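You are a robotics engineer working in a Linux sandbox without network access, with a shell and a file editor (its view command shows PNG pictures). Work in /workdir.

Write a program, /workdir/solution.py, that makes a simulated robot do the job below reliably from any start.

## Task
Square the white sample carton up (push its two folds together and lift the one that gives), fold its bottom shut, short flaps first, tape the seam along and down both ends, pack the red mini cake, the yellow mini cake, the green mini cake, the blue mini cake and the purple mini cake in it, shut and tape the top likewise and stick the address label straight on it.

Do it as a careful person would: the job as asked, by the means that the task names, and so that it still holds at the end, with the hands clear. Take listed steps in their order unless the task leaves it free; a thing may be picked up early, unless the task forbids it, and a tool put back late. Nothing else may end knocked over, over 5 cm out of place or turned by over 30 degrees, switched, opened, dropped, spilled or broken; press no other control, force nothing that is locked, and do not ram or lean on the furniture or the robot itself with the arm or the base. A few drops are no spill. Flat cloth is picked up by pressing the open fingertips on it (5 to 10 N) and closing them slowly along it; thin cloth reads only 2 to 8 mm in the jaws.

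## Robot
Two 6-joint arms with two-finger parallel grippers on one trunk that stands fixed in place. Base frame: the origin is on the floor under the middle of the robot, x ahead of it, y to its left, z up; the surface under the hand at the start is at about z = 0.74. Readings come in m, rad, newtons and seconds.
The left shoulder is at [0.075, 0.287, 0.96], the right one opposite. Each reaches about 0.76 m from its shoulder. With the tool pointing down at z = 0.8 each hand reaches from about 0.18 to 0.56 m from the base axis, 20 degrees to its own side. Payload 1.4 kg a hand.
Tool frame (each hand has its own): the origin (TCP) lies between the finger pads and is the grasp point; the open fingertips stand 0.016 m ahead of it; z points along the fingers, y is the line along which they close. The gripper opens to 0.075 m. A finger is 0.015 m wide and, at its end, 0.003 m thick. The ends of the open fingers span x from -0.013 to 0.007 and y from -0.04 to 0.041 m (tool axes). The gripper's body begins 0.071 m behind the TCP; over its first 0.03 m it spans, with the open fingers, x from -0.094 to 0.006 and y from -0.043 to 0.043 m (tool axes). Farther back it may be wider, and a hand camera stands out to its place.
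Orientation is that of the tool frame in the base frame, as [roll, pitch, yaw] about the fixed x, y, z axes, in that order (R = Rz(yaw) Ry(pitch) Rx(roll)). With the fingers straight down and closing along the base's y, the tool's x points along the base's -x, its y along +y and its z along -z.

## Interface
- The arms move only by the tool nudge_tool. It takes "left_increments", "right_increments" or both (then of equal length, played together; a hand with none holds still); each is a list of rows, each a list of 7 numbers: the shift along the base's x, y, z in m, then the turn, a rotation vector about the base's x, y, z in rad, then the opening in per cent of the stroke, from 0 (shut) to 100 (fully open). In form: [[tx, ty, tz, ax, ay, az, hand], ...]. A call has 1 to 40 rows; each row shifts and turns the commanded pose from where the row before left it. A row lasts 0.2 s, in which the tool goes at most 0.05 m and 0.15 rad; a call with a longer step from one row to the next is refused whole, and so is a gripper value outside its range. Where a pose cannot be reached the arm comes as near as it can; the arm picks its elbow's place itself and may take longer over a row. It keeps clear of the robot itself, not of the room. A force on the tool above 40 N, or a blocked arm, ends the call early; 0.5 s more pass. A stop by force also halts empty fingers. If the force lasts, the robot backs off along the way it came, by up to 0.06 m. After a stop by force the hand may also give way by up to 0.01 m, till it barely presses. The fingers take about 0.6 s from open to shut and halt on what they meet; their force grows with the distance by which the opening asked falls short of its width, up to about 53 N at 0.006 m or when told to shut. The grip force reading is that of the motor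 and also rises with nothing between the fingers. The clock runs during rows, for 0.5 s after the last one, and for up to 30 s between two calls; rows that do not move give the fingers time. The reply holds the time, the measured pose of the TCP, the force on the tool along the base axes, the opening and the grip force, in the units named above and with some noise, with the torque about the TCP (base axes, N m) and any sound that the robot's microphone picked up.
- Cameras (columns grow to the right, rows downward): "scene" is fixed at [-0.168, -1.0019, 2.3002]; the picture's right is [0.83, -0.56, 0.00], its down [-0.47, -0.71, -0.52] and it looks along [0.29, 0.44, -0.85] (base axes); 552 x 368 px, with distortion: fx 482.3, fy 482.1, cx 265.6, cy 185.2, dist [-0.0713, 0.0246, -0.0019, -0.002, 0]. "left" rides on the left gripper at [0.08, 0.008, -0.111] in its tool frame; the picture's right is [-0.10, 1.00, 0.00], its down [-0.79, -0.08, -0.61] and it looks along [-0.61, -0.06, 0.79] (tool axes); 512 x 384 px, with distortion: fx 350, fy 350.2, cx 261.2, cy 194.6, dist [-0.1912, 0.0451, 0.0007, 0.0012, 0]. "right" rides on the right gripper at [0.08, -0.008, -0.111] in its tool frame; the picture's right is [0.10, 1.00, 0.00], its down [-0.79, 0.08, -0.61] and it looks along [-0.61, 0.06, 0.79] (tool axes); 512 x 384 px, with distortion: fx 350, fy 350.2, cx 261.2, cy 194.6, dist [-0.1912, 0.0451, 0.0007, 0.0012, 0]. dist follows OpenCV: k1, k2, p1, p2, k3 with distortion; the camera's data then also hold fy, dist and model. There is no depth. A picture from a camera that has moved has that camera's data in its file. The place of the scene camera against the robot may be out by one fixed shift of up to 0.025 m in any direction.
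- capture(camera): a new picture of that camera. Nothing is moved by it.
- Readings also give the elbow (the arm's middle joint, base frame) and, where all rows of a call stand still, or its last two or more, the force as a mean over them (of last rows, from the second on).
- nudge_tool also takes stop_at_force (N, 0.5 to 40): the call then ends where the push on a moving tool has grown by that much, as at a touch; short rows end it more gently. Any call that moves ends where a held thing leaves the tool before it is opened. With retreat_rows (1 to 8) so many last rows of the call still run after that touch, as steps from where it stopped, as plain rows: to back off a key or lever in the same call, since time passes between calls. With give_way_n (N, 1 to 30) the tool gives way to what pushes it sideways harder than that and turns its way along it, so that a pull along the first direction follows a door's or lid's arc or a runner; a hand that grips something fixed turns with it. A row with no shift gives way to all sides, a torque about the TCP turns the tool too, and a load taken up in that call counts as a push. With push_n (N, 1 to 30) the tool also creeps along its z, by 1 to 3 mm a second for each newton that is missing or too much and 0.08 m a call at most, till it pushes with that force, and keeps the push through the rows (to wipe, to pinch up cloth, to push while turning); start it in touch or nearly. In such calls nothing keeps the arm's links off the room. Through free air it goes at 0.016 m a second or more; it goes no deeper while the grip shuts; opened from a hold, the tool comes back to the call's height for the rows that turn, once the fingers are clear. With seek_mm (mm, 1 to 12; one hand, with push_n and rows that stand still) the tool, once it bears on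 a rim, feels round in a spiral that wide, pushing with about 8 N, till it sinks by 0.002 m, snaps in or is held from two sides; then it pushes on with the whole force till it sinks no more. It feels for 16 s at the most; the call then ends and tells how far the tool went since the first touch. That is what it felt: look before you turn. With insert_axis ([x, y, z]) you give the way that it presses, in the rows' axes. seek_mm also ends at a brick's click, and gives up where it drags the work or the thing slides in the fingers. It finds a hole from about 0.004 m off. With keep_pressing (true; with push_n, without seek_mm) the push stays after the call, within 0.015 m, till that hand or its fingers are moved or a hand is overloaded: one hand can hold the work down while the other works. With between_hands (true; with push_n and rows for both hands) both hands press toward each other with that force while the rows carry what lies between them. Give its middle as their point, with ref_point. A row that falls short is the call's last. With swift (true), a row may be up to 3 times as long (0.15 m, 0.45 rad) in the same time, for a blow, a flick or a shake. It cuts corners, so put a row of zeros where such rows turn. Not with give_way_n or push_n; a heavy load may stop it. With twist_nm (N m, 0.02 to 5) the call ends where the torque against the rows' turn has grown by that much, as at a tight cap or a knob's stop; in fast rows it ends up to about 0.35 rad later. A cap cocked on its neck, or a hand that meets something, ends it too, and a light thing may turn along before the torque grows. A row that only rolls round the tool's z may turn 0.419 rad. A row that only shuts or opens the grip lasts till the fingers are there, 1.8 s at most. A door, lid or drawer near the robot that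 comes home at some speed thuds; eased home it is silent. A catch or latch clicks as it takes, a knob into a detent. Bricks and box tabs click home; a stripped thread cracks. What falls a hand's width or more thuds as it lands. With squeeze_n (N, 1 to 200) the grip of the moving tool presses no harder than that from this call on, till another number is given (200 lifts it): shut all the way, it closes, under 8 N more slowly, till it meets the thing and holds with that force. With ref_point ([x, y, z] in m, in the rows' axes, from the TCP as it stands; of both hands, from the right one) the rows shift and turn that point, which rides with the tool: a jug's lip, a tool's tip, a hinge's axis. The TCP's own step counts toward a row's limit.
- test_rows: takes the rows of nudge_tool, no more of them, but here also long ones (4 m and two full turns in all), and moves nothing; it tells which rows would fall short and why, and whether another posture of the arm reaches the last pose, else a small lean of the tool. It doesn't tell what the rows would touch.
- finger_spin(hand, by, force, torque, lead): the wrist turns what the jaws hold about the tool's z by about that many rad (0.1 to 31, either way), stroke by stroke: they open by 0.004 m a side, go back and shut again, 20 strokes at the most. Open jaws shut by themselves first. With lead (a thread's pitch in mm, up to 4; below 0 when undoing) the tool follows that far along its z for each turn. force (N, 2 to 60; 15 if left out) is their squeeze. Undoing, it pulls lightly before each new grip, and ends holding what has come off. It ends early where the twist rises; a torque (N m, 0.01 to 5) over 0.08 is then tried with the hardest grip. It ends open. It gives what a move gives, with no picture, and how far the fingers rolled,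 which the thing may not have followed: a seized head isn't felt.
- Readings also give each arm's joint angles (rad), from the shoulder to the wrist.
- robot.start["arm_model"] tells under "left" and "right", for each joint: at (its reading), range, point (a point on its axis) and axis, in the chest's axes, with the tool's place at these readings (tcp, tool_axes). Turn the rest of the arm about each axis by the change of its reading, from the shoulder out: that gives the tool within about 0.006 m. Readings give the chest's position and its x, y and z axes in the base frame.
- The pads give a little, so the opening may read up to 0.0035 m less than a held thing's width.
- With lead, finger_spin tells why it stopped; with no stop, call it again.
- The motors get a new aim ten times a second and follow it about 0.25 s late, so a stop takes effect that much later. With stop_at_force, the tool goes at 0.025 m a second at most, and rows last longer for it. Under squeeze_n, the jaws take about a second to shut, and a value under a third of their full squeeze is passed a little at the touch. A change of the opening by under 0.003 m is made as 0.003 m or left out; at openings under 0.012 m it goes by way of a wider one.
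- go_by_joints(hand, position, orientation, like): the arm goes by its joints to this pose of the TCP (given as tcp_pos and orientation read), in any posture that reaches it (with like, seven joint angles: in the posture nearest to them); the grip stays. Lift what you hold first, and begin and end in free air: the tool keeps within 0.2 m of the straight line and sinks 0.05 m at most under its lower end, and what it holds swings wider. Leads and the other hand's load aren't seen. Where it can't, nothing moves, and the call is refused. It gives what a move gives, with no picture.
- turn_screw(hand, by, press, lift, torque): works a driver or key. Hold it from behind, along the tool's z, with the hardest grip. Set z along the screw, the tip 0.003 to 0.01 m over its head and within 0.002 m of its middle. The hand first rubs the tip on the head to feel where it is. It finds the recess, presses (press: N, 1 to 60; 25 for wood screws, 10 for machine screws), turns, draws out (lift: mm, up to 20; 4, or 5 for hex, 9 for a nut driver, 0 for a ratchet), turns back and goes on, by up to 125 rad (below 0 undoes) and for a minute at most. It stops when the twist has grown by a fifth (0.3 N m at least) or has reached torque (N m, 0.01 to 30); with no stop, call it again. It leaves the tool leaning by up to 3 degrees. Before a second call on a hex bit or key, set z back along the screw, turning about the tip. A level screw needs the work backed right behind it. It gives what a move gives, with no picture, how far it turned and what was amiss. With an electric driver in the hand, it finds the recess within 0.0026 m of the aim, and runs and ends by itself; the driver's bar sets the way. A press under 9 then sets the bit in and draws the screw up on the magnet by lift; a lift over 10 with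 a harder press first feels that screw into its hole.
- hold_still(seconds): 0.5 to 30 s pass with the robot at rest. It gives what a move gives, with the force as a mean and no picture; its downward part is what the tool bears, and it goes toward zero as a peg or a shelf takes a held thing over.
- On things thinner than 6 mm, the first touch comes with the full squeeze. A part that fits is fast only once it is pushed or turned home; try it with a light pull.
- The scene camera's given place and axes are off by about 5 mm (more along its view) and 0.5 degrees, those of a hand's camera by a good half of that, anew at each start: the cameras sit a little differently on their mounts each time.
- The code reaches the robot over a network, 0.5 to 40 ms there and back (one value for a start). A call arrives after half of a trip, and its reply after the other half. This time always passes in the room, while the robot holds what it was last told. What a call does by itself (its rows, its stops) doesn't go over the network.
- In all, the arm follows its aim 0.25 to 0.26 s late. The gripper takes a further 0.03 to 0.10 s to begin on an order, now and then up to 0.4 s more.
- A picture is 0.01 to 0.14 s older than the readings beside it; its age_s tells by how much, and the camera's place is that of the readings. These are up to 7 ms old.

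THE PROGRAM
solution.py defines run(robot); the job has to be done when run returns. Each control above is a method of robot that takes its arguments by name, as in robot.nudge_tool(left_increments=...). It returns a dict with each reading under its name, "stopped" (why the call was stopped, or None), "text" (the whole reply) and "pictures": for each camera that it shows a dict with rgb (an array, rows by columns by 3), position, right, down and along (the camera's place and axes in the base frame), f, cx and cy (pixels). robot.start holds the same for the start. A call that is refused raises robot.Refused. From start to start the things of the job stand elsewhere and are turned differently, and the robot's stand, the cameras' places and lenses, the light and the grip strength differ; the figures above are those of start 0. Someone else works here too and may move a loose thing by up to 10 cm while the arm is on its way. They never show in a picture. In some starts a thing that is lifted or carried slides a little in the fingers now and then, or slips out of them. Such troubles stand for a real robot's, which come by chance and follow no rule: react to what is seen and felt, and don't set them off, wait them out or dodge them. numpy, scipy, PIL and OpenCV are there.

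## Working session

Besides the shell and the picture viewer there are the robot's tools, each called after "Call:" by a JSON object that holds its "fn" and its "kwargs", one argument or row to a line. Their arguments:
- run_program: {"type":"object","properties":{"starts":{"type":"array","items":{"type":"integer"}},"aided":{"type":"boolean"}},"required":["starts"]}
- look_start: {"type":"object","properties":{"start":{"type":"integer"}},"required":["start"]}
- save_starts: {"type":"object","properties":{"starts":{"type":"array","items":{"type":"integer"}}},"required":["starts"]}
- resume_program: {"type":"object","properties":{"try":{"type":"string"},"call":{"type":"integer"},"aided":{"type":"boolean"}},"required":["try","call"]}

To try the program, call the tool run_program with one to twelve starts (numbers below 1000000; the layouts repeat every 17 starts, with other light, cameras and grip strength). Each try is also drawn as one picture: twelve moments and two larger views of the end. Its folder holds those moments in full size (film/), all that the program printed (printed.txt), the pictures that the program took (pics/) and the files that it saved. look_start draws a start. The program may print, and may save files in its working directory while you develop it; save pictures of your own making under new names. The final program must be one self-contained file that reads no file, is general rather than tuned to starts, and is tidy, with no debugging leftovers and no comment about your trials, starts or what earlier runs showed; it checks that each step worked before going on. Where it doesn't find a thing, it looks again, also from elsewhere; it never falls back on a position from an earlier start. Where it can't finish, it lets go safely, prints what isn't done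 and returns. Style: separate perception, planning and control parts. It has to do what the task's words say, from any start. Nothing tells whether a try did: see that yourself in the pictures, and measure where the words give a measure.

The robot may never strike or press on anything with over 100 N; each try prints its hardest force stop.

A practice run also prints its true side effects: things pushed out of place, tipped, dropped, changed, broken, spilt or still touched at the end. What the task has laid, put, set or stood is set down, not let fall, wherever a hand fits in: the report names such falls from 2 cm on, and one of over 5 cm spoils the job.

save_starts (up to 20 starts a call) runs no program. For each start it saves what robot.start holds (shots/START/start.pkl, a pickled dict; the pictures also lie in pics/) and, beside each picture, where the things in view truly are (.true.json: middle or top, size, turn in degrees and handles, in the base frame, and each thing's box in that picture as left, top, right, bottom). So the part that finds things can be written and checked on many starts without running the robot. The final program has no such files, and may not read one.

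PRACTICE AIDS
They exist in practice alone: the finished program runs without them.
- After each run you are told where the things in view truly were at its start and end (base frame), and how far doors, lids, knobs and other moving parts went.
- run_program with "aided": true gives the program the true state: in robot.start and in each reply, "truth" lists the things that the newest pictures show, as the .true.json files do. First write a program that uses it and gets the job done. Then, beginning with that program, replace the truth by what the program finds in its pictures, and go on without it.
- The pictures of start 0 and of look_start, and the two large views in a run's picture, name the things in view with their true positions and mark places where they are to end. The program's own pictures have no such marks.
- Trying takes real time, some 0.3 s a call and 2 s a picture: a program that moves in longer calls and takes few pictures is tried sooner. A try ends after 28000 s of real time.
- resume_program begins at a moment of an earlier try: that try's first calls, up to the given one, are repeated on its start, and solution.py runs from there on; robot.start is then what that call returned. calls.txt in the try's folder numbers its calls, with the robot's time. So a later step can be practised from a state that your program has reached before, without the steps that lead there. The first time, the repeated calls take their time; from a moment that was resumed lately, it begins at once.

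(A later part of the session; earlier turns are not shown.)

```bash
cd /workdir/dev; sed -n 1,122p planning.py; echo ......; cat mover.py; tail -8 control.py
```

```text
from survey import *


# =====================================================================================
# Planning: clearances and paths
# =====================================================================================
def balls(a, b, radius, count):
    """A row of spheres (x, y, z, radius) from a to b."""
    return np.c_[np.linspace(a, b, count), np.full(count, radius)]


def hand_balls(hand, opening):
    """Spheres that cover the gripper and its camera in the tool frame; the first four are the fingers' ends."""
    half = opening / 2
    fingers = [(x, side * (half + y), z, r) for x, y, z, r in (
        (-0.002, 0, 0.011, 0.005), (-0.004, 0, -0.004, 0.009), (-0.009, 0.001, -0.024, 0.014), (-0.008, 0.007, -0.052, 0.015),
        (-0.035, 0.007, -0.052, 0.015), (-0.06, 0.007, -0.066, 0.013)) for side in (-1, 1)]
    body = [(x, y, -0.088, 0.02) for x in (-0.012, -0.044, -0.076) for y in (-0.027, 0, 0.027)]
    camera = vec(0.08, 0.008 * SIDE[hand], -0.115)
    return np.vstack([fingers, body, balls((-0.044, 0, -0.125), (-0.044, 0, -0.18), 0.038, 3),
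                      balls((0, 0, -0.112), camera, 0.008, 5)[:-1], np.r_[camera, 0.018]])


def turns(axis, angles):
    """Rotations about a coordinate axis by many angles."""
    i, j = (axis + 1) % 3, (axis + 2) % 3
    R = np.zeros((len(angles), 3, 3))
    R[:, axis, axis] = 1
    R[:, i, i] = R[:, j, j] = np.cos(angles)
    R[:, j, i] = np.sin(angles)
    R[:, i, j] = -R[:, j, i]
    return R


def arm_balls(model, postures, in_hand):
    """Centres (posture, sphere, xyz) and radii of the spheres of a hand and of its arm."""
    s, q = -SIDE[model.hand], np.atleast_2d(postures) + model.zeros
    R = turns(2, s * q[:, 0])
    shoulder = arm_base(model.hand) + 0.02 * R[:, :, 0]
    R = R @ turns(1, q[:, 1])
    elbow = shoulder + 0.264 * R[:, :, 2]
    R = R @ turns(1, q[:, 2] - PI / 2)
    heel, knuckle = elbow + 0.06 * R[:, :, 2] + 0.06 * R[:, :, 0], elbow + R @ vec(0.245, 0, 0.06)
    R = R @ turns(1, q[:, 3])
    wrist = knuckle + 0.074 * R[:, :, 0]
    motor = wrist + 0.066 * R[:, :, 2]
    R = R @ turns(2, -s * (q[:, 4] - PI / 2)) @ turns(0, s * q[:, 5]) @ TOOL_AXES
    tool = wrist[:, None] + (in_hand[:, :3] + WRIST_TO_TCP) @ R.transpose(0, 2, 1)
    links = ([motor, (motor + knuckle) / 2] + list(np.linspace(knuckle, heel, 5)) + list(np.linspace(elbow, shoulder, 5)[:3]))
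    radii = [0.04, 0.036] + [0.042] * 5 + [0.048] * 3
    return tf(model.base, np.concatenate([tool, np.stack(links, 1)], 1)), np.r_[in_hand[:, 3], radii]


@functools.lru_cache(None)
def box_edges(*half):
    pieces = []
    for axis, a, b in itertools.product(range(3), (-1, 1), (-1, 1)):
        marks = [np.roll([place, a, b], axis) * half for place in np.linspace(-1, 1, round(half[axis] / 0.014) + 1)]
        pieces += zip(marks, marks[1:])
    return np.array(pieces)


class Block:
    """A box-shaped solid, given by its range along each axis of a frame."""

    def __init__(self, T, x, y, z, colour=None):
        self.T, self.colour = T @ pose((sum(x) / 2, sum(y) / 2, sum(z) / 2)), colour
        self.half = np.abs([x[1] - x[0], y[1] - y[0], z[1] - z[0]]) / 2

    def local(self, points):
        return (points - self.T[:3, 3]) @ self.T[:3, :3]

    def outside(self, local):
        return np.abs(local) - self.half

    def distance(self, points):
        outside = self.outside(self.local(points))
        return np.sqrt((np.maximum(outside, 0) ** 2).sum(-1)) + np.minimum(outside.max(-1), 0)

    def crossings(self, eye, rays):
        middle, half = -eye[:, None] / rays, self.half[:, None] / np.abs(rays)
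        return (middle - half).max(0), (middle + half).min(0)

    def hit(self, eye, rays):
        """After how many of its lengths each ray from the eye meets the solid."""
        first, last = self.crossings(self.local(eye), self.T[:3, :3].T @ rays.T + 1e-12)
        return np.where((first < last) & (first > 0), first, np.inf)

    def edges(self):
        """Pieces of the edges, by (piece, end, xyz)."""
        return tf(self.T, box_edges(*self.half.round(5)))


class Film(Block):
    """A thin cover that hides the edges under it and shows none of its own."""

    def edges(self):
        return np.zeros((0, 2, 3))


class Drum(Block):
    """A cylinder about the z axis of a frame."""

    def __init__(self, T, radius, z, colour=None):
        super().__init__(T, (-radius, radius), (-radius, radius), z, colour)

    def outside(self, local):
        return np.stack([np.hypot(local[..., 0], local[..., 1]), np.abs(local[..., 2])], -1) - self.half[1:]

    def crossings(self, eye, rays):
        first, last = super().crossings(eye, rays)
        square = rays[0] ** 2 + rays[1] ** 2
        middle = -eye[:2] @ rays[:2] / square
        half = np.sqrt(np.maximum(middle ** 2 + (self.half[0] ** 2 - eye[:2] @ eye[:2]) / square, 0))
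        return np.maximum(first, middle - half), np.minimum(last, middle + half)

    def edges(self):
        rim = np.array([[heading(k * PI / 7), heading((k + 1) * PI / 7)] for k in range(14)])
        return tf(self.T, np.concatenate([rim + EZ, rim - EZ]) * self.half)


class Solid(list):
......
from search import *


PARK = {"left": vec(-0.5, -0.3, 1.7, 1.3, 1.57, 0), "right": vec(-0.7, -0.3, 1.7, 1.3, 1.57, 0)}
NOTHING = np.zeros((0, 4))


class Mover(Arms):
    """Arms that find their own way among the known things."""

    def __init__(self, robot):
        super().__init__(robot)
        self.things = {"table": TABLE, "trunk": TRUNK}
        self.held = {hand: NOTHING for hand in SIDE}
        self.leeway = 0.0  # merit that is granted to every pose

    def blocks(self, without=()):
        return [block for name, thing in self.things.items() if name not in without for block in thing.blocks()]

    @contextlib.contextmanager
    def supposing(self, changes):
        """Plan as if the named things were as given; None stands for gone."""
        known = self.things
        self.things = {name: thing for name, thing in {**known, **changes}.items() if thing}
        try:
            yield
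        finally:
            self.things = known

    def shape(self, hand, opening=None):
        return np.vstack([hand_balls(hand, self.goal[hand].opening if opening is None else opening), self.held[hand]])

    def posture(self, hand):
        return self.model[hand].joints_for(self.aimed(hand))

    def spheres(self, hand, poses, opening=None):
        return arm_balls(self.model[hand], self.model[hand].rough_joints(np.asarray(poses)), self.shape(hand, opening))

    def body(self, hand):
        """Spheres round the arm as it stands, without its load."""
        return arm_balls(self.model[hand], self.joints(hand), hand_balls(hand, self.goal[hand].opening))

    def commanded_spheres(self, hand, steps, opening):
        return arm_balls(self.model[hand], [self.command_joints(hand, step) for step in steps], hand_balls(hand, opening))

    def room(self, hand, opening=None, without=(), alone=False):
        other = OTHER[hand]
        return Room(self.model[hand], self.shape(hand, opening), self.blocks(without), None if alone else self.spheres(other, self.aimed(other)))

    def merits(self, hand, poses, opening=None, without=(), touched=(), alone=True, ends=2):
        """How roomy each pose is: the least of joint margin (rad) and clearance (dm).
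        The fingers' ends count for nothing, and the hand may come close to the touched blocks."""
        poses = np.asarray(poses)
        postures = self.model[hand].rough_joints(poses.reshape(-1, 4, 4))
        merits = np.min([joint_margin(postures)] + [0.6 * np.abs(postures - q).max(1) - 0.04 for q in self.barred[hand]], 0)
        reached = merits > -0.05 - self.leeway
        if reached.any():
            room = self.room(hand, opening, without, alone)
            room.in_hand = room.in_hand[ends:]
            room_merits = 10 * room.clearance(postures[reached])
            if touched:
                room_merits = np.minimum(room_merits, 0.05 + 20 * gaps(*arm_balls(room.model, postures[reached], room.in_hand), touched))
            merits[reached] = np.minimum(merits[reached], room_merits)
        return merits.reshape(poses.shape[:-2]) + self.leeway

    def way(self, hand, target, opening):
        q = self.model[hand].joints_for(self.within_reach(hand, target)) if np.ndim(target) == 2 else target
        if joint_margin(q) < -0.1:
            raise Failure("a pose is beyond the reach of the %s arm" % hand)
        shunned = self.blocks(set(self.things) - {"carton"})
        return self.room(hand, max(self.goal[hand].opening, opening)).route(self.posture(hand), q, shunned)

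    def travel(self, targets, opening=None, **options):
        """Move hands to postures or poses, round whatever is in the way; both at once where they stay well apart."""
        opening = {hand: self.goal[hand].opening if opening is None else opening[hand] if isinstance(opening, dict) else opening for hand in targets}
        waiting = list(targets)
        while waiting:
            routes = {hand: route for hand in waiting for route in [self.way(hand, targets[hand], opening[hand])] if route}
            if not routes:
                stuck = OTHER[waiting[0]]
                if len(waiting) < 2 or norm(self.posture(stuck) - PARK[stuck]) < 0.01:
                    raise Failure("the %s arm has no free way" % waiting[0])
                self.travel({stuck: PARK[stuck]})
                continue
            if len(routes) == 2:
                a, b = (arm_balls(self.model[hand], self.postures_along(hand, routes[hand]), self.shape(hand, STROKE)) for hand in SIDE)
                if min(gaps_between((a[0][i], a[1]), (b[0][j], b[1])).min() for i, j in (np.s_[5:, :-5], np.s_[:, :], np.s_[:-5, 5:])) < 0.03:
                    del routes["left"]
            stop = self.swing(routes, opening, **options)
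            if stop:
                raise Failure("an arm was stopped on its way: %s" % stop)
            waiting = [hand for hand in waiting if hand not in routes]
        for hand in self.adrift & set(targets):
            with contextlib.suppress(self.robot.Refused):
                self.jump(hand, inverse(hand, self.aim[hand]), self.goal[hand])

    def take(self, hand, spheres, mass=0.0, centre=(0, 0, 0)):
        """From now on the hand carries these spheres and this mass, given in the tool frame."""
        self.held[hand], self.model[hand].load = spheres, (mass, np.asarray(centre, float))

    def let_go(self, hand, opening):
        """Open the hand where it is, with no push left in the arm that would throw it down."""
        self.take(hand, NOTHING)
        self.play({hand: [Step(raised(self.where(hand), 0.002), opening=opening)] * 3})
            stop = self.follow(paths, **options)
            if sliding and "left the tool" in str(stop):
                stop = self.follow(paths, **options)
            if stop:
                raise Failure("an arm was stopped: %s" % stop)
            for hand, steps in leg.items():
                short = tf(steps[-1].T, steps[-1].at) - tf(self.where(hand), steps[-1].at)
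                self.bias[hand] = np.clip(self.bias[hand] + gain * (short @ np.transpose(free)) @ free, -0.03, 0.03)
```

```bash
cd /workdir/dev; sed -n 1,53p plans.py; echo ...; sed -n '129,$p' plans.py
```

```text
from mover import *


# =====================================================================================
# Planning: the motions of each step
# =====================================================================================
PADS_DOWN = ATTITUDES[(ATTITUDES[:, 2, 2] < -0.55) & (ATTITUDES[:, 2, 0] < 0.6)]  # at other leans the smooth finger touches first
STEEP = PADS_DOWN[PADS_DOWN[:, 2, 2] < -0.75]
FLAP_ENTRY, PINCH_OPENING, OFF_FLAP = 0.052, 0.035, pose((0, 0, 0.046))
EYE = vec(0.08, 0, -0.111)
STANDING = ("feeder", "bench", "board", "trunk")
STANDING_YAW, FOLDING_YAW, TAPING_YAW = -70 * DEG, -59 * DEG, -53 * DEG


def plan_view(arms, hand, target, direction, distance=0.42, beside=None):
    """A pose from which the hand's camera looks at the target, as nearly as can be along the direction, and past the other hand
    where it is or at the pose beside."""
    sight = unit(vec(-0.47, -0.046 * SIDE[hand], 0.88))
    attitudes = ATTITUDES[ATTITUDES @ sight @ unit(direction) > 0.6]
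    poses = np.concatenate([poses_at([target], attitudes, EYE + reach * sight)[0] for reach in (distance, distance - 0.07)])
    other, radii = arms.spheres(OTHER[hand], arms.aimed(OTHER[hand]) if beside is None else beside)
    merits = kept_apart(arms, hand, poses, arms.merits(hand, poses, STROKE, alone=False, ends=0), STROKE, (other, radii + 0.02)) - 0.1
    eyes = poses[:, :3, 3] + poses[:, :3, :3] @ EYE
    line = eyes[:, None] + np.linspace(0.1, 0.7, 7)[:, None] * (target - eyes)[:, None]
    hidden = np.clip(0.05 - gaps_between((line, np.zeros(7)), (other, radii)), 0, 0.1)
    swing = np.abs(arms.model[hand].rough_joints(poses) - arms.posture(hand)).max(1)
    liking = 0.4 * poses[:, :3, :3] @ sight @ unit(direction) - 0.025 * swing - 2 * hidden + 0.3 * np.linalg.norm(eyes - target, axis=1)
    return best(poses, merits, "look", 0.2, np.where(merits > 0, liking, -9))


def plan_drag(arms, carton, goal, spots):
    """Closed fingertips on spots of the carton's upper side, and their paths as they take it to the goal."""
    cartons = [carton.moved_to(between(carton.T, goal, part)) for part in np.linspace(0, 1, 4)]
    poses = {hand: poses_at([c.at(*spot) for c in cartons], STEEP) for hand, spot in spots.items()}
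    merits = {hand: [np.minimum(arms.merits(hand, row, 0, ("carton", "table"), c.blocks(), ends=4), -0.62 - STEEP[:, 2, 2])
                     for row, c in zip(poses[hand], cartons)] for hand in spots}
    if len(spots) == 2:
        return smoothest_pair(arms, poses, merits, 0)
    path, merit = smoothest(poses["right"], merits["right"])
    return {"right": path}, merit


def clearance(arms, points, names):
    """The least distance between points and the named things."""
    return min(block.distance(points).min() for name in names for block in arms.things[name].blocks())


def room_for(arms, points):
    """The merit of a place or way of the carton, given by its points, for being clear of the other things and on the table."""
    others = [name for name in arms.things if name not in ("carton", "table")]
    return 10 * min(clearance(arms, points, others), arms.things["bench"].inside(points).min() + 0.06)


...
        lead = np.interp(tip, [0, apex, PI / 2], [0, 18 * DEG, -25 * DEG])
        fit = (slopes - tip > lead - 1e-6) & (slopes - tip < (31 if tip == 0 else 46) * DEG)
        flaps = np.array([c.flap(FAR_FLAP, tip - slope) for slope in slopes[fit]])
        row[:, fit] = arms.merits("right", flaps[None] @ grips[:, None], 0.02, ("carton",), c.blocks((FAR_FLAP,)), ends=6)
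    meets = np.array([[pose((carton.flap(FAR_FLAP) @ grip)[:3, 3], (cartons[0].flap(FAR_FLAP, -slope) @ grip)[:3, :3]) for slope in slopes[:7]]
                      for grip in grips])
    for back in (0, FLAP_ENTRY):
        merits[0, :, :7] = np.minimum(merits[0, :, :7], arms.merits("right", drawn_back(meets, back), 0.05, ("carton",)) - 0.05)
    leaving = drawn_back(np.array([cartons[-1].flap(FAR_FLAP, PI / 2 - slope) for slope in slopes])[None] @ grips[:, None], 0.045)
    merits[-1] = np.minimum(merits[-1], arms.merits("right", leaving, 0.05, ("carton",)) + 0.05)
    merits = np.minimum(merits, 0.3 - 1.5 * np.abs(grips[:, 1, 3, None]) - 0.12 * np.abs(grips[:, 1, 2, None]))
    merits[0] = np.minimum(merits[0], 0.3 - 0.25 * slopes)
    k, chosen, merit = roomiest(merits, 6)
    return meets[k, chosen[0]], [c.flap(FAR_FLAP, tip - slopes[j]) @ grips[k] for c, tip, j in zip(cartons, tips, chosen)], merit, cartons[-1]


def plan_rising_site(arms, carton, foot):
    """The lying carton at the nearest place where it can be stood up."""
    stand = standing_site(arms, STANDING_YAW)
    sites = [carton.moved_to(pose((x, y, carton.T[2, 3]), lying(yaw * DEG)))
             for x in np.arange(0.36, 0.53, 0.02) for y in np.arange(-0.29, -0.14, 0.02) for yaw in (-100, -90, -80)]
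    tests = (lambda site: room_for(arms, site.points(19)), lambda site: plan_stand_up(arms, site, stand, foot)[2])
    return first_fit(carton, sites, tests, "stand the carton up", -0.01, 0.1)


def plan_lay_down(arms, carton):
    """The right fingertip presses beside the far top edge of the upside-down carton, tips it beyond its balance and lets it down
    by sliding up its face. Returns the path, its merit and the lying carton."""
    foot, spot = vec(0, (WIDTH + CARD) / 2, -HEIGHT / 2 - FLAP), vec(0, 0.066, TOP)
    cartons = [carton.moved_to(carton.T @ placed(rx(-tip * DEG), foot, foot)) for tip in (0, 12, 24, 35, 46, 56, 64, 90)]
    points = [c.at(*spot) for c in cartons[:5]]
    poses = poses_at(points + [points[-1] + rise * EZ for rise in (0.03, 0.06, 0.11)], ATTITUDES)
    merits = [np.min([arms.merits("right", row, 0, ("carton",), c.blocks(), ends=6), -ATTITUDES[:, :, 2] @ c.T[:3, 2] - upright,
                      0.45 - (upright > 0) * np.abs(ATTITUDES[:, :, 0] @ c.T[:3, 2])], 0)
              for row, c, upright in zip(poses, cartons, (0.65, 0.6, 0.5, 0.3, 0.1, -1, -1, -1))]
    return (*smoothest(poses, merits), cartons[-1].other_end())


def plan_turning_site(arms, carton):
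    """The upside-down carton at the nearest place where it can be laid down and then stood on its bottom."""
    def turning(site):
        _, merit, lying_down = plan_lay_down(arms, site)
        return min(merit, plan_stand_up(arms, lying_down, stand, TOP)[2]) if merit > -0.04 else merit

    stand = standing_site(arms, STANDING_YAW)
    sites = [carton.moved_to(pose((x, y, carton.T[2, 3]), rz(yaw * DEG)))
             for x in np.arange(0.33, 0.47, 0.025) for y in np.arange(-0.36, -0.2, 0.03) for yaw in (-70, -82, -94)]
    tests = (lambda site: room_for(arms, np.concatenate([site.points(), site.points() + 0.19 * site.T[:3, 1]])), turning)
    return first_fit(carton, sites, tests, "turn the carton over")


def flap_grips(key, leans=(0,)):
    """Pinches of a flap's free edge in the flap's frame, by (manner, slant along the edge)."""
    half = (WIDTH, LENGTH)[key[1]] / 2 - 0.025
    return np.array([[placed(ry(lean * DEG) @ frame(vec(0, np.sin(slant), -np.cos(slant)), y=flip * EX), TIP, (0, side, 0.06))
                      for slant in np.arange(-80, 81, 10) * DEG] for side in np.linspace(-half, half, 7) for flip in (1, -1) for lean in leans])


def pinch_merits(arms, hand, key, grips, cartons, loose):
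    """Merits of pinches for holding a flap in all these states of the carton, and for coming and going in the loose ones."""
    return np.min([arms.merits(hand, c.flap(key) @ grips, 0.004, ("carton",), c.blocks((key,))) for c in cartons] +
                  [arms.merits(hand, c.flap(key) @ shift @ grips, PINCH_OPENING, ("carton",), c.blocks((key,)), ends=0)
                   for c in loose for shift in (np.eye(4), OFF_FLAP)] +
                  [arms.merits(hand, loose[0].flap(key) @ grips, 0.004, ("carton",), loose[0].blocks(), ends=12)], 0)


def plan_spread(arms, carton, site, angle):
    """Both hands' paths as they hold the long flaps, slide the carton to the site and bend the flaps outward,
    their merit, and the carton as they leave it."""
    there = Carton(raised(site, carton.T[2, 3] - TABLE_Z), carton.flaps)
    cartons = [carton, there] + [there.folded({key: part * angle for key in LONG_FLAPS}) for part in (0.5, 1)]
    poses, merits = {}, {}
    for hand, key in zip(SIDE, (FAR_FLAP, NEAR_FLAP)):
        grips = flap_grips(key, (0, 10)).reshape(-1, 4, 4)
        flaps = [carton.flap(key) @ OFF_FLAP] + [c.flap(key) for c in cartons] + [cartons[2].flap(key) @ OFF_FLAP]
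        poses[hand], merits[hand] = np.array(flaps)[:, None] @ grips, pinch_merits(arms, hand, key, grips, cartons, cartons[::2])
    return (*best_pair(arms, poses, merits, PINCH_OPENING), cartons[2])


def plan_slide(arms, carton, site):
    """A hand, its path as it holds a long flap and slides the carton to the site, and the carton there."""
    there, options = carton.moved_to(raised(site, carton.T[2, 3] - TABLE_Z)), []
    for hand, key in itertools.product(SIDE, LONG_FLAPS):
        grips = flap_grips(key).reshape(-1, 4, 4)
        merits = pinch_merits(arms, hand, key, grips, [carton, there], [carton, there])
        k = np.argmax(np.minimum(merits, 0.12) + 0.01 * merits - 0.2 * np.abs(grips[:, 1, 3]))
        flaps = (carton.flap(key) @ OFF_FLAP, carton.flap(key), there.flap(key), there.flap(key) @ OFF_FLAP)
        options.append(((hand, [T @ grips[k] for T in flaps], there), merits[k]))
    return best(*zip(*options), "slide the carton")


def plan_fold(arms, hand, carton, key, last, beside=None):
    """One hand folds a flap to the last angle (degrees): it pinches it and rolls it most of the way, then opens and presses on
    with the outer fingertip. Returns the poses of the pinch, the steps of the roll and those of the fingertip."""
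    def at(angle):
        return carton.folded({key: angle * DEG})

    rolled, force, outward = (62, 4.2, 0.009) if key in LONG_FLAPS else (55, 3, 0)
    grips, pushes = pose(outward * EZ) @ flap_grips(key), (5.3, 5.3, 6, 7) if key in LONG_FLAPS else (5.3,) * 4
    pinched = [at(angle) for angle in (carton.flaps[key] / DEG, carton.flaps[key] / DEG / 2 + 12, 24, 45, rolled)]
    stages = [(rolled + 7, 12, 0.02), (rolled + 13, 38, 0.034), (rolled / 2 + 54, 70, 0.04), (last, 95, 0.04)]
    merits, steps = [pinch_merits(arms, hand, key, grips, pinched, pinched[:1])], []
    for angle, lag, opening in stages:
        tips = TIP + grips[..., 0, 1, None] * opening / 2 * EY
        poses = np.array([[at(angle).flap(key) @ placed(ry(lag * DEG) @ grip[:3, :3], tip, tf(grip, TIP) + CARD / 2 * EX)
                           for grip, tip in zip(*row)] for row in zip(grips, tips)])
        merits.append(arms.merits(hand, poses, opening, ("carton",), at(angle).blocks((key,) * (lag < 60)), ends=4))
        steps.append((poses, tips, opening))
    if beside is not None:
        merits[-1] = kept_apart(arms, hand, poses, merits[-1], opening, beside)
    k, slants, merit = roomiest(np.array(merits), 2)
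    require(merit, "fold a flap")
    return ([T @ grips[k, slants[0]] for T in (carton.flap(key) @ OFF_FLAP, carton.flap(key))],
            [Step(c.flap(key) @ grips[k, slants[0]], -force * EZ) for c in pinched[1:]],
            [Step(poses[k, j], -push * EZ, tips[k, j], opening) for (poses, tips, opening), j, push in zip(steps, slants[1:], pushes)])


def plan_trapping(arms, carton):
    """The folds of the left short flap by the right hand, which stays on it, and of the far flap over it by the left hand."""
    far = plan_fold(arms, "left", carton.folded({LEFT_FLAP: PI / 2}), FAR_FLAP, 90)
    centres, radii = arms.spheres("left", far[0] + [step.T for step in far[1][:3]], PINCH_OPENING)
    edge = carried(carton.flap(FAR_FLAP, 48 * DEG), balls((0, -0.12, 0.08), (0, 0.12, 0.08), 0.012, 13))
    beside = np.concatenate([centres, np.tile(edge[:, :3], (len(centres), 1, 1))], 1), np.r_[radii, edge[:, 3]]
    return plan_fold(arms, "right", carton, LEFT_FLAP, 100, beside), far


def plan_crease(arms, hand, carton, key, last):
    """Open fingers astride a wall: the inner one presses the folded flap down, then they close on both up to the last angle. Returns the steps."""
    grips, merits, steps = flap_grips(key), [], []
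    for angle, gap, force in ((45, 0.02, 0), (75, 0.012, 2), (95, 0.01, 3.5), (115, 0.008, 3.5), (132, 0.002, 4), (143, 0, 3), (last, 0, 2)):
        inner = ry(-angle * DEG) @ vec(CARD / 2, 0, 0.058)
        opening = CARD / 2 + gap - inner[0]
        poses = carton.hinge(*key) @ pose(inner + vec(opening / 2, 0, -0.06)) @ grips
        merits.append(np.minimum(arms.merits(hand, poses, opening, ("carton",), carton.folded({key: PI}).blocks((key,), (key,)), ends=4),
                                 -0.55 - grips[..., 2, 2]))
        steps.append((poses, force, opening))
    k, (j,), merit = roomiest(np.min(merits, 0)[None])
    require(merit, "crease a flap")
    return [Step(poses[k, j], -force * EZ, opening=opening) for poses, force, opening in steps]


def presses(arms, hand, carton, spots, opening=0.0, alone=True):
    """Poses of fingertips that press on spots of the shut carton, and their merits; open ones stand astride the seam."""
    u, v, up = carton.T[:3, :3].T
    attitudes = PADS_DOWN
    if opening:
        attitudes = np.array([frame(u * np.sin(lean) - up * np.cos(lean), y=flip * v) for lean in np.arange(-32, 40, 5) * DEG for flip in (1, -1)])
    poses = poses_at([carton.at(x, y, TOP + 0.002) for x, y in spots], attitudes).reshape(-1, 4, 4)
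    top = [Block(carton.T, (-END, END), (-WIDTH / 2, WIDTH / 2), (-TOP, TOP))]
    return poses, np.minimum(*(arms.merits(hand, T, opening, ("carton",), top, alone, ends=4) for T in (poses, pose(0.05 * EZ) @ poses)))


def plan_press(arms, hand, carton, along_seam, opening=0.0, alone=True):
    poses, merits = presses(arms, hand, carton, [(along_seam, 0)], opening, alone)
    return best(poses, merits, "press on the carton", 0.25, -0.03 * poses[:, 2, 2])


def gun_grip(slant, along_handle, flip, lean=0):
    """The tool on the handle of the lying gun, slanted along it and leaning across it (degrees)."""
    return pose((along_handle, 0.033, -0.007), rx(-lean * DEG) @ frame(vec(np.sin(slant * DEG), 0, -np.cos(slant * DEG)), x=flip * EX))


TAPING_GRIP = gun_grip(12, -0.188, 1)
CARRYING_GRIPS = np.array([TAPING_GRIP] + [gun_grip(slant, along_handle, -1, lean) for lean in range(0, 36, 7)
                                           for slant, along_handle in ((10, -0.215), (25, -0.2), (40, -0.195))])


def gun_merits(arms, gun, grips):
    poses = gun.T @ grips
    return np.minimum(*(arms.merits("right", T, 0.045, ("gun", "table"), gun.blocks()[:2]) for T in (poses, pose(0.06 * EZ) @ poses)))


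def gun_upright(carton, x, z, raised):
    """The gun with its roller at (x, z) on the seam's plane, rolling toward -x, the handle raised so many degrees from that way."""
    ahead = -unit(carton.T[:3, 0] * vec(1, 1, 0))
    return pose(carton.at(x, 0, z), frame(cross(EZ, ahead), x=-np.cos(raised * DEG) * ahead - np.sin(raised * DEG) * EZ))


def cake_grips(tilts, yaws):
    """Poses of the tool in a cake's frame: the fingers close level, and the tool tilts about that line."""
    return np.array([pose((0, 0, 0.029), rz(yaw * DEG) @ ry(tilt * DEG) @ FINGERS_DOWN) for tilt in tilts for yaw in yaws])


CAKE_OPENING, CAKE_TILTS, CAKE_YAWS = 0.075, (-50, -40, -30, -20, -10, 0, 10, 20), range(0, 360, 15)
CAKE_SPOTS = ((-0.076, -0.08, 0.04), (-0.076, -0.08, -0.04), (-0.012, -0.028, 0.04), (-0.012, -0.028, -0.04), (0.028, 0.012, 0))


def cake_merits(arms, hand, name, T):
    """Merits by (tilt, yaw) of the grips on a cake that stands at T."""
    poses = T @ cake_grips(CAKE_TILTS, CAKE_YAWS)
    table = np.minimum(*(arms.merits(hand, P, CAKE_OPENING, (name,), ends=0) * 1.5 for P in (pose(0.008 * EZ) @ poses, pose(0.06 * EZ) @ poses)))
    return table.reshape(len(CAKE_TILTS), -1)


def later_merit(arms, name, T):
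    """The merit of the best grip of either hand on a cake at T, once the open carton stands at its site."""
    with arms.supposing({"carton": ready_to_pack(standing_site(arms, FOLDING_YAW))}):
        return max(cake_merits(arms, hand, name, T).max() for hand in SIDE)


def hemmed_in(arms, name):
    """Whether a cake had better be fetched before the carton stands in the way."""
    T = arms.things[name].T
    return later_merit(arms, name, T) < min(0.12, max(cake_merits(arms, hand, name, T).max() for hand in SIDE) - 0.02)


def plan_cake_move(arms, name, zone, tilts=None):
    """A free spot for a cake clear of the zone's points, where it can be taken again (given tilts: by the right hand with one of them).
    Returns the hand that carries it there, the tilt of its grip and its pose at the spot."""
    cake, others = arms.things[name], [other for other in arms.things if other not in (name, "table")]
    spots = [on_table((x, y)) for x in np.arange(0.22, 0.62, 0.025) for y in np.arange(-0.1, 0.34, 0.025)]
    spots = [T for T in spots if arms.things["bench"].inside(T[:3, 3]) > 0.05 and cake.moved_to(T).blocks()[0].distance(zone).min() > 0.03
             and clearance(arms, T[:3, 3] + np.outer((0.02, 0.075), EZ), others) > Cake.RADIUS + 0.022]
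    spots.sort(key=lambda T: norm(T[:2, 3] - (0.33, -0.1)) + 0.3 * norm(T[:3, 3] - cake.T[:3, 3]))
    taking, found = {hand: cake_merits(arms, hand, name, cake.T).max(1) for hand in SIDE}, (-9,)
    for T in spots:
        for hand in [hand for hand in SIDE if taking[hand].max() > found[0]]:
            setting = cake_merits(arms, hand, name, T)
            merits = np.minimum(np.minimum(taking[hand], setting.max(1)), 0.15) - 0.0002 * np.abs(CAKE_TILTS)
            retaking = later_merit(arms, name, T) - 0.05 if tilts is None else cake_merits(arms, "right", name, T)[tilts].max()
            merit, tilt = min(merits.max(), retaking), merits.argmax()
            if merit > found[0]:
                found = (merit, hand, tilt, T @ cake_grips([CAKE_TILTS[tilt]], CAKE_YAWS)[setting[tilt].argmax()])
        if found[0] > 0.08:
            break
    require(found[0], "move the %s cake" % name)
    return found[1:]


def plan_packing(arms, carton, number):
    """For each tilt of the grip, the right hand's roomiest way to lower a cake into the carton and slide it along the floor to the
    spot of that number. Returns paths of the tool and their merits."""
    first, last, y = CAKE_SPOTS[number]
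    leans = np.array([pose((0, 0, 0.02 + 0.022 * np.sin(lean * DEG)), expm(heading(way) * lean * DEG)) @ pose((0, 0, -0.02))
                      for lean, count in ((0, 1), (8, 6), (15, 8)) for way in np.arange(count) * 2 * PI / count])
    held = leans[None] @ cake_grips(CAKE_TILTS, CAKE_YAWS)[:, None]
    paths = np.array([carton.T @ pose(vec(*place) + FLOOR * EZ) @ held for place in (
        (0.7 * first, 0, 0.12), (first, y, 0.052), (first, y, 0.006), (last, y, 0.004), (last, y, 0.04))])
    beside = carton.blocks([key for key in carton.flaps if key[0] == -1])
    beside += [Drum(carton.T @ pose((*spot[1:], FLOOR)), Cake.RADIUS + 0.002, (0, Cake.HEIGHT)) for spot in CAKE_SPOTS[:number]]
    merits = np.min([arms.merits("right", poses, 0.066, ("carton", *COLOURS), beside, ends=0) for poses in paths], 0)
    merits = (np.minimum(merits, 0.25) + leans[:, 2, 2] - 1).reshape(len(CAKE_TILTS), -1)
    return paths.reshape(len(paths), len(merits), -1, 4, 4).swapaxes(0, 1)[np.arange(len(merits)), :, merits.argmax(1)], merits.max(1)


PEEL_TWIST = 1 * DEG  # how far the label turns in the fingers as it is peeled off
LABEL_GRIPS = np.array([pose((0.001 - Feeder.LABEL[0] / 2, 0, 0), ry(pitch * DEG) @ frame(heading(skew * DEG), y=flip * EZ))
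                        for skew in (0, -15, 15, -30, 30, -42) for pitch in (20, 30) for flip in (1, -1)])


def label_on(carton, back=0.0, height=0.0, pitch=0.0):
    """The frame of the label as it is brought onto the middle of the carton's top, held at its left end."""
    half = Feeder.LABEL[0] / 2
    return carton.T @ pose((-half - 0.015 - back, 0, TOP + height), rz(PEEL_TWIST) @ ry(pitch * DEG)) @ pose((half, 0, 0))


def label_merits(arms, carton):
    """Merits of the grips for peeling the label off beside this carton and for laying it on."""
    label = arms.things["feeder"].T
    taking, laying = np.array([[label, shifted(label, -0.04 * label[:3, 0])],
                               [label_on(carton, 0, 0.012, 12), label_on(carton, 0.07, 0.07, 20)]])[:, :, None] @ LABEL_GRIPS
    with arms.supposing({"carton": carton}):
        return np.minimum(arms.merits("left", taking, 0.035, ("feeder",), ends=0), arms.merits("left", laying, 0.035, ("carton",), ends=0)).min(0)


def plan_labelling_site(arms, carton):
    """The carton where it stands, or as much farther from the feeder as the left hand needs."""
    others = [name for name in arms.things if name not in ("carton", "table")]
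    sites = [carton] + [carton.moved_to(shifted(carton.T, -shift * EY)) for shift in (0.04, 0.07, 0.1)]
    merits = [min(label_merits(arms, site).max(), 10 * clearance(arms, site.points(), others)) for site in sites]
    return best(sites, merits, "take the label", 0.05, -0.01 * np.arange(len(sites)))


def plan_gun_move(arms, gun, places, liking, taping=False):
    """A grip on the gun and one of the places (guns) to put it; for taping, one where the taping grip fits."""
    others = [name for name in arms.things if name not in ("gun", "table")]
    first, found = gun_merits(arms, gun, CARRYING_GRIPS), (-9, None, None)
    for k in np.argsort(-np.asarray(liking)):
        place = places[k]
        merit = 10 * min(clearance(arms, place.points(), others), arms.things["bench"].inside(tf(place.T, Gun.CENTRE)) - 0.05)
        if merit > found[0]:
            merits = gun_merits(arms, place, CARRYING_GRIPS)
            both = np.minimum(first, merits)
            chosen = np.argmax(np.minimum(both, 0.06) + 0.01 * both - 0.2 * np.abs(CARRYING_GRIPS[:, 2, 1]))
            merit = min(merit, merits[chosen] + 0.03, merits[0] if taping else 9)
            if merit > found[0] and first[chosen] > -0.04:
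                found = (merit, CARRYING_GRIPS[chosen], place)
        if found[0] > 0.08:
            break
    require(found[0], "move the tape gun")
    return found[1:]


def gun_places(yaws):
    return [Gun.lying_at((x, y), yaw * DEG) for x in np.arange(0.36, 0.53, 0.02) for y in np.arange(-0.72, -0.55, 0.02) for yaw in yaws]


WALL_RUN, TOP_RUN = END + Gun.ROLLER, TOP + Gun.ROLLER
TAPE_PATH = [
    # roller x, z; least and most raise of the handle; force along x, z
    (WALL_RUN + 0.035, TOP - 0.04, 100, 135, 0, 0),
    (WALL_RUN + 0.016, TOP - 0.04, 110, 140, 0, 0),
    (WALL_RUN + 0.006, TOP - 0.042, 110, 140, 0, 0),
    (WALL_RUN, TOP - 0.044, 115, 135, -6, 0),
    (WALL_RUN, TOP - 0.028, 115, 135, -6, 1),
    (WALL_RUN, TOP - 0.012, 110, 130, -6, 1),
    (WALL_RUN, TOP - 0.009, 110, 130, -0.7, 1),
    (WALL_RUN, TOP_RUN + 0.007, 105, 120, 0, 1),
    (END - 0.007, TOP_RUN + 0.007, 95, 110, -0.5, 0),
    (END - 0.012, TOP_RUN + 0.003, 90, 105, -0.5, 0),
    (END - 0.012, TOP_RUN, 90, 105, -0.5, -8),
    (END - 0.05, TOP_RUN, 80, 100, -1, -10),
    (0.03, TOP_RUN, 80, 100, -1, -11),
    (-0.02, TOP_RUN, 70, 95, -1, -11),
    (-0.065, TOP_RUN, 60, 90, -1, -11),
    (-0.092, TOP_RUN, 50, 75, -1, -9),
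    (-END + 0.015, TOP_RUN, 45, 60, -0.5, -8),
    (-END + 0.011, TOP_RUN, 35, 50, -0.5, -1),
    (-WALL_RUN - 0.006, TOP_RUN, 30, 40, -1, 0),
    (-WALL_RUN - 0.006, TOP - 0.004, 25, 35, -0.5, -0.5),
    (-WALL_RUN - 0.003, TOP - 0.013, 25, 35, 0, -0.7),
    (-WALL_RUN, TOP - 0.014, 25, 35, 6, -0.7),
    (-WALL_RUN, TOP - 0.03, 25, 30, 6, -0.7),
    (-WALL_RUN, TOP - 0.04, 25, 30, 6, -0.7),
    (-WALL_RUN, TOP - 0.046, 25, 30, 6, -0.7)]
UNDER_WAY, HAND_OVER = 5, 12  # the points of that path from which the tape has taken hold, and at which the left hand steps aside
HOLDING_FORCE = 17
GRIP_GIVE, ROLLER_DRIFT = 0.004, 0.004  # how far the gun gives way upward and sideways as it presses on the top


def plan_taping(arms, carton, grip):
    """The raise of the gun's handle (degrees) at each point of the tape's path."""
    raises = np.arange(25, 140, 5)
    merits = []
    for x, z, least, most, _, _ in TAPE_PATH:
        row = arms.merits("right", [gun_upright(carton, x, z, raised) @ grip for raised in raises], 0.022, ("carton", "gun"), ends=0)
        merits.append([np.where((raises >= least) & (raises <= most), np.minimum(row, 0.25) - 0.0005 * np.abs(raises - (least + most) / 2), -1)])
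    _, chosen, merit = roomiest(np.array(merits), 6)
    require(merit, "tape the seam")
    return raises[chosen]


def plan_hold(arms, carton, steps):
    """A fingertip of the left hand that holds the carton down beside the gun's steps, no nearer to the edge than it has to be.
    The robot keeps the commanded postures apart, so these need room as well as the true ones."""
    poses, merits = presses(arms, "left", carton, [(x, y) for x in (-0.098, -0.08) for y in (0.046, 0.054, 0.061, 0.068)])
    centres, radii = arms.spheres("right", [step.T for step in steps], 0.022)
    merits = kept_apart(arms, "left", poses, merits, 0, (centres, radii + 0.008))
    require(merits.max(), "hold the carton")
    chosen = np.argsort(-merits)[:min(250, np.sum(merits > -0.05))]
    poses, (centres, radii) = poses[chosen], arms.commanded_spheres("right", steps, 0.022)
    own = arms.commanded_spheres("left", [Step(T, -HOLDING_FORCE * EZ) for T in poses], 0)
    merits = np.minimum(merits[chosen], 10 * np.min([gaps_between(own, (row[None], radii + 0.028)) for row in centres], 0))
    return best(poses, merits, "hold the carton", 0.14, -0.03 * poses[:, 2, 2] - 4 * (poses @ np.r_[TIP, 1])[:, :3] @ carton.T[:3, 1])
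```

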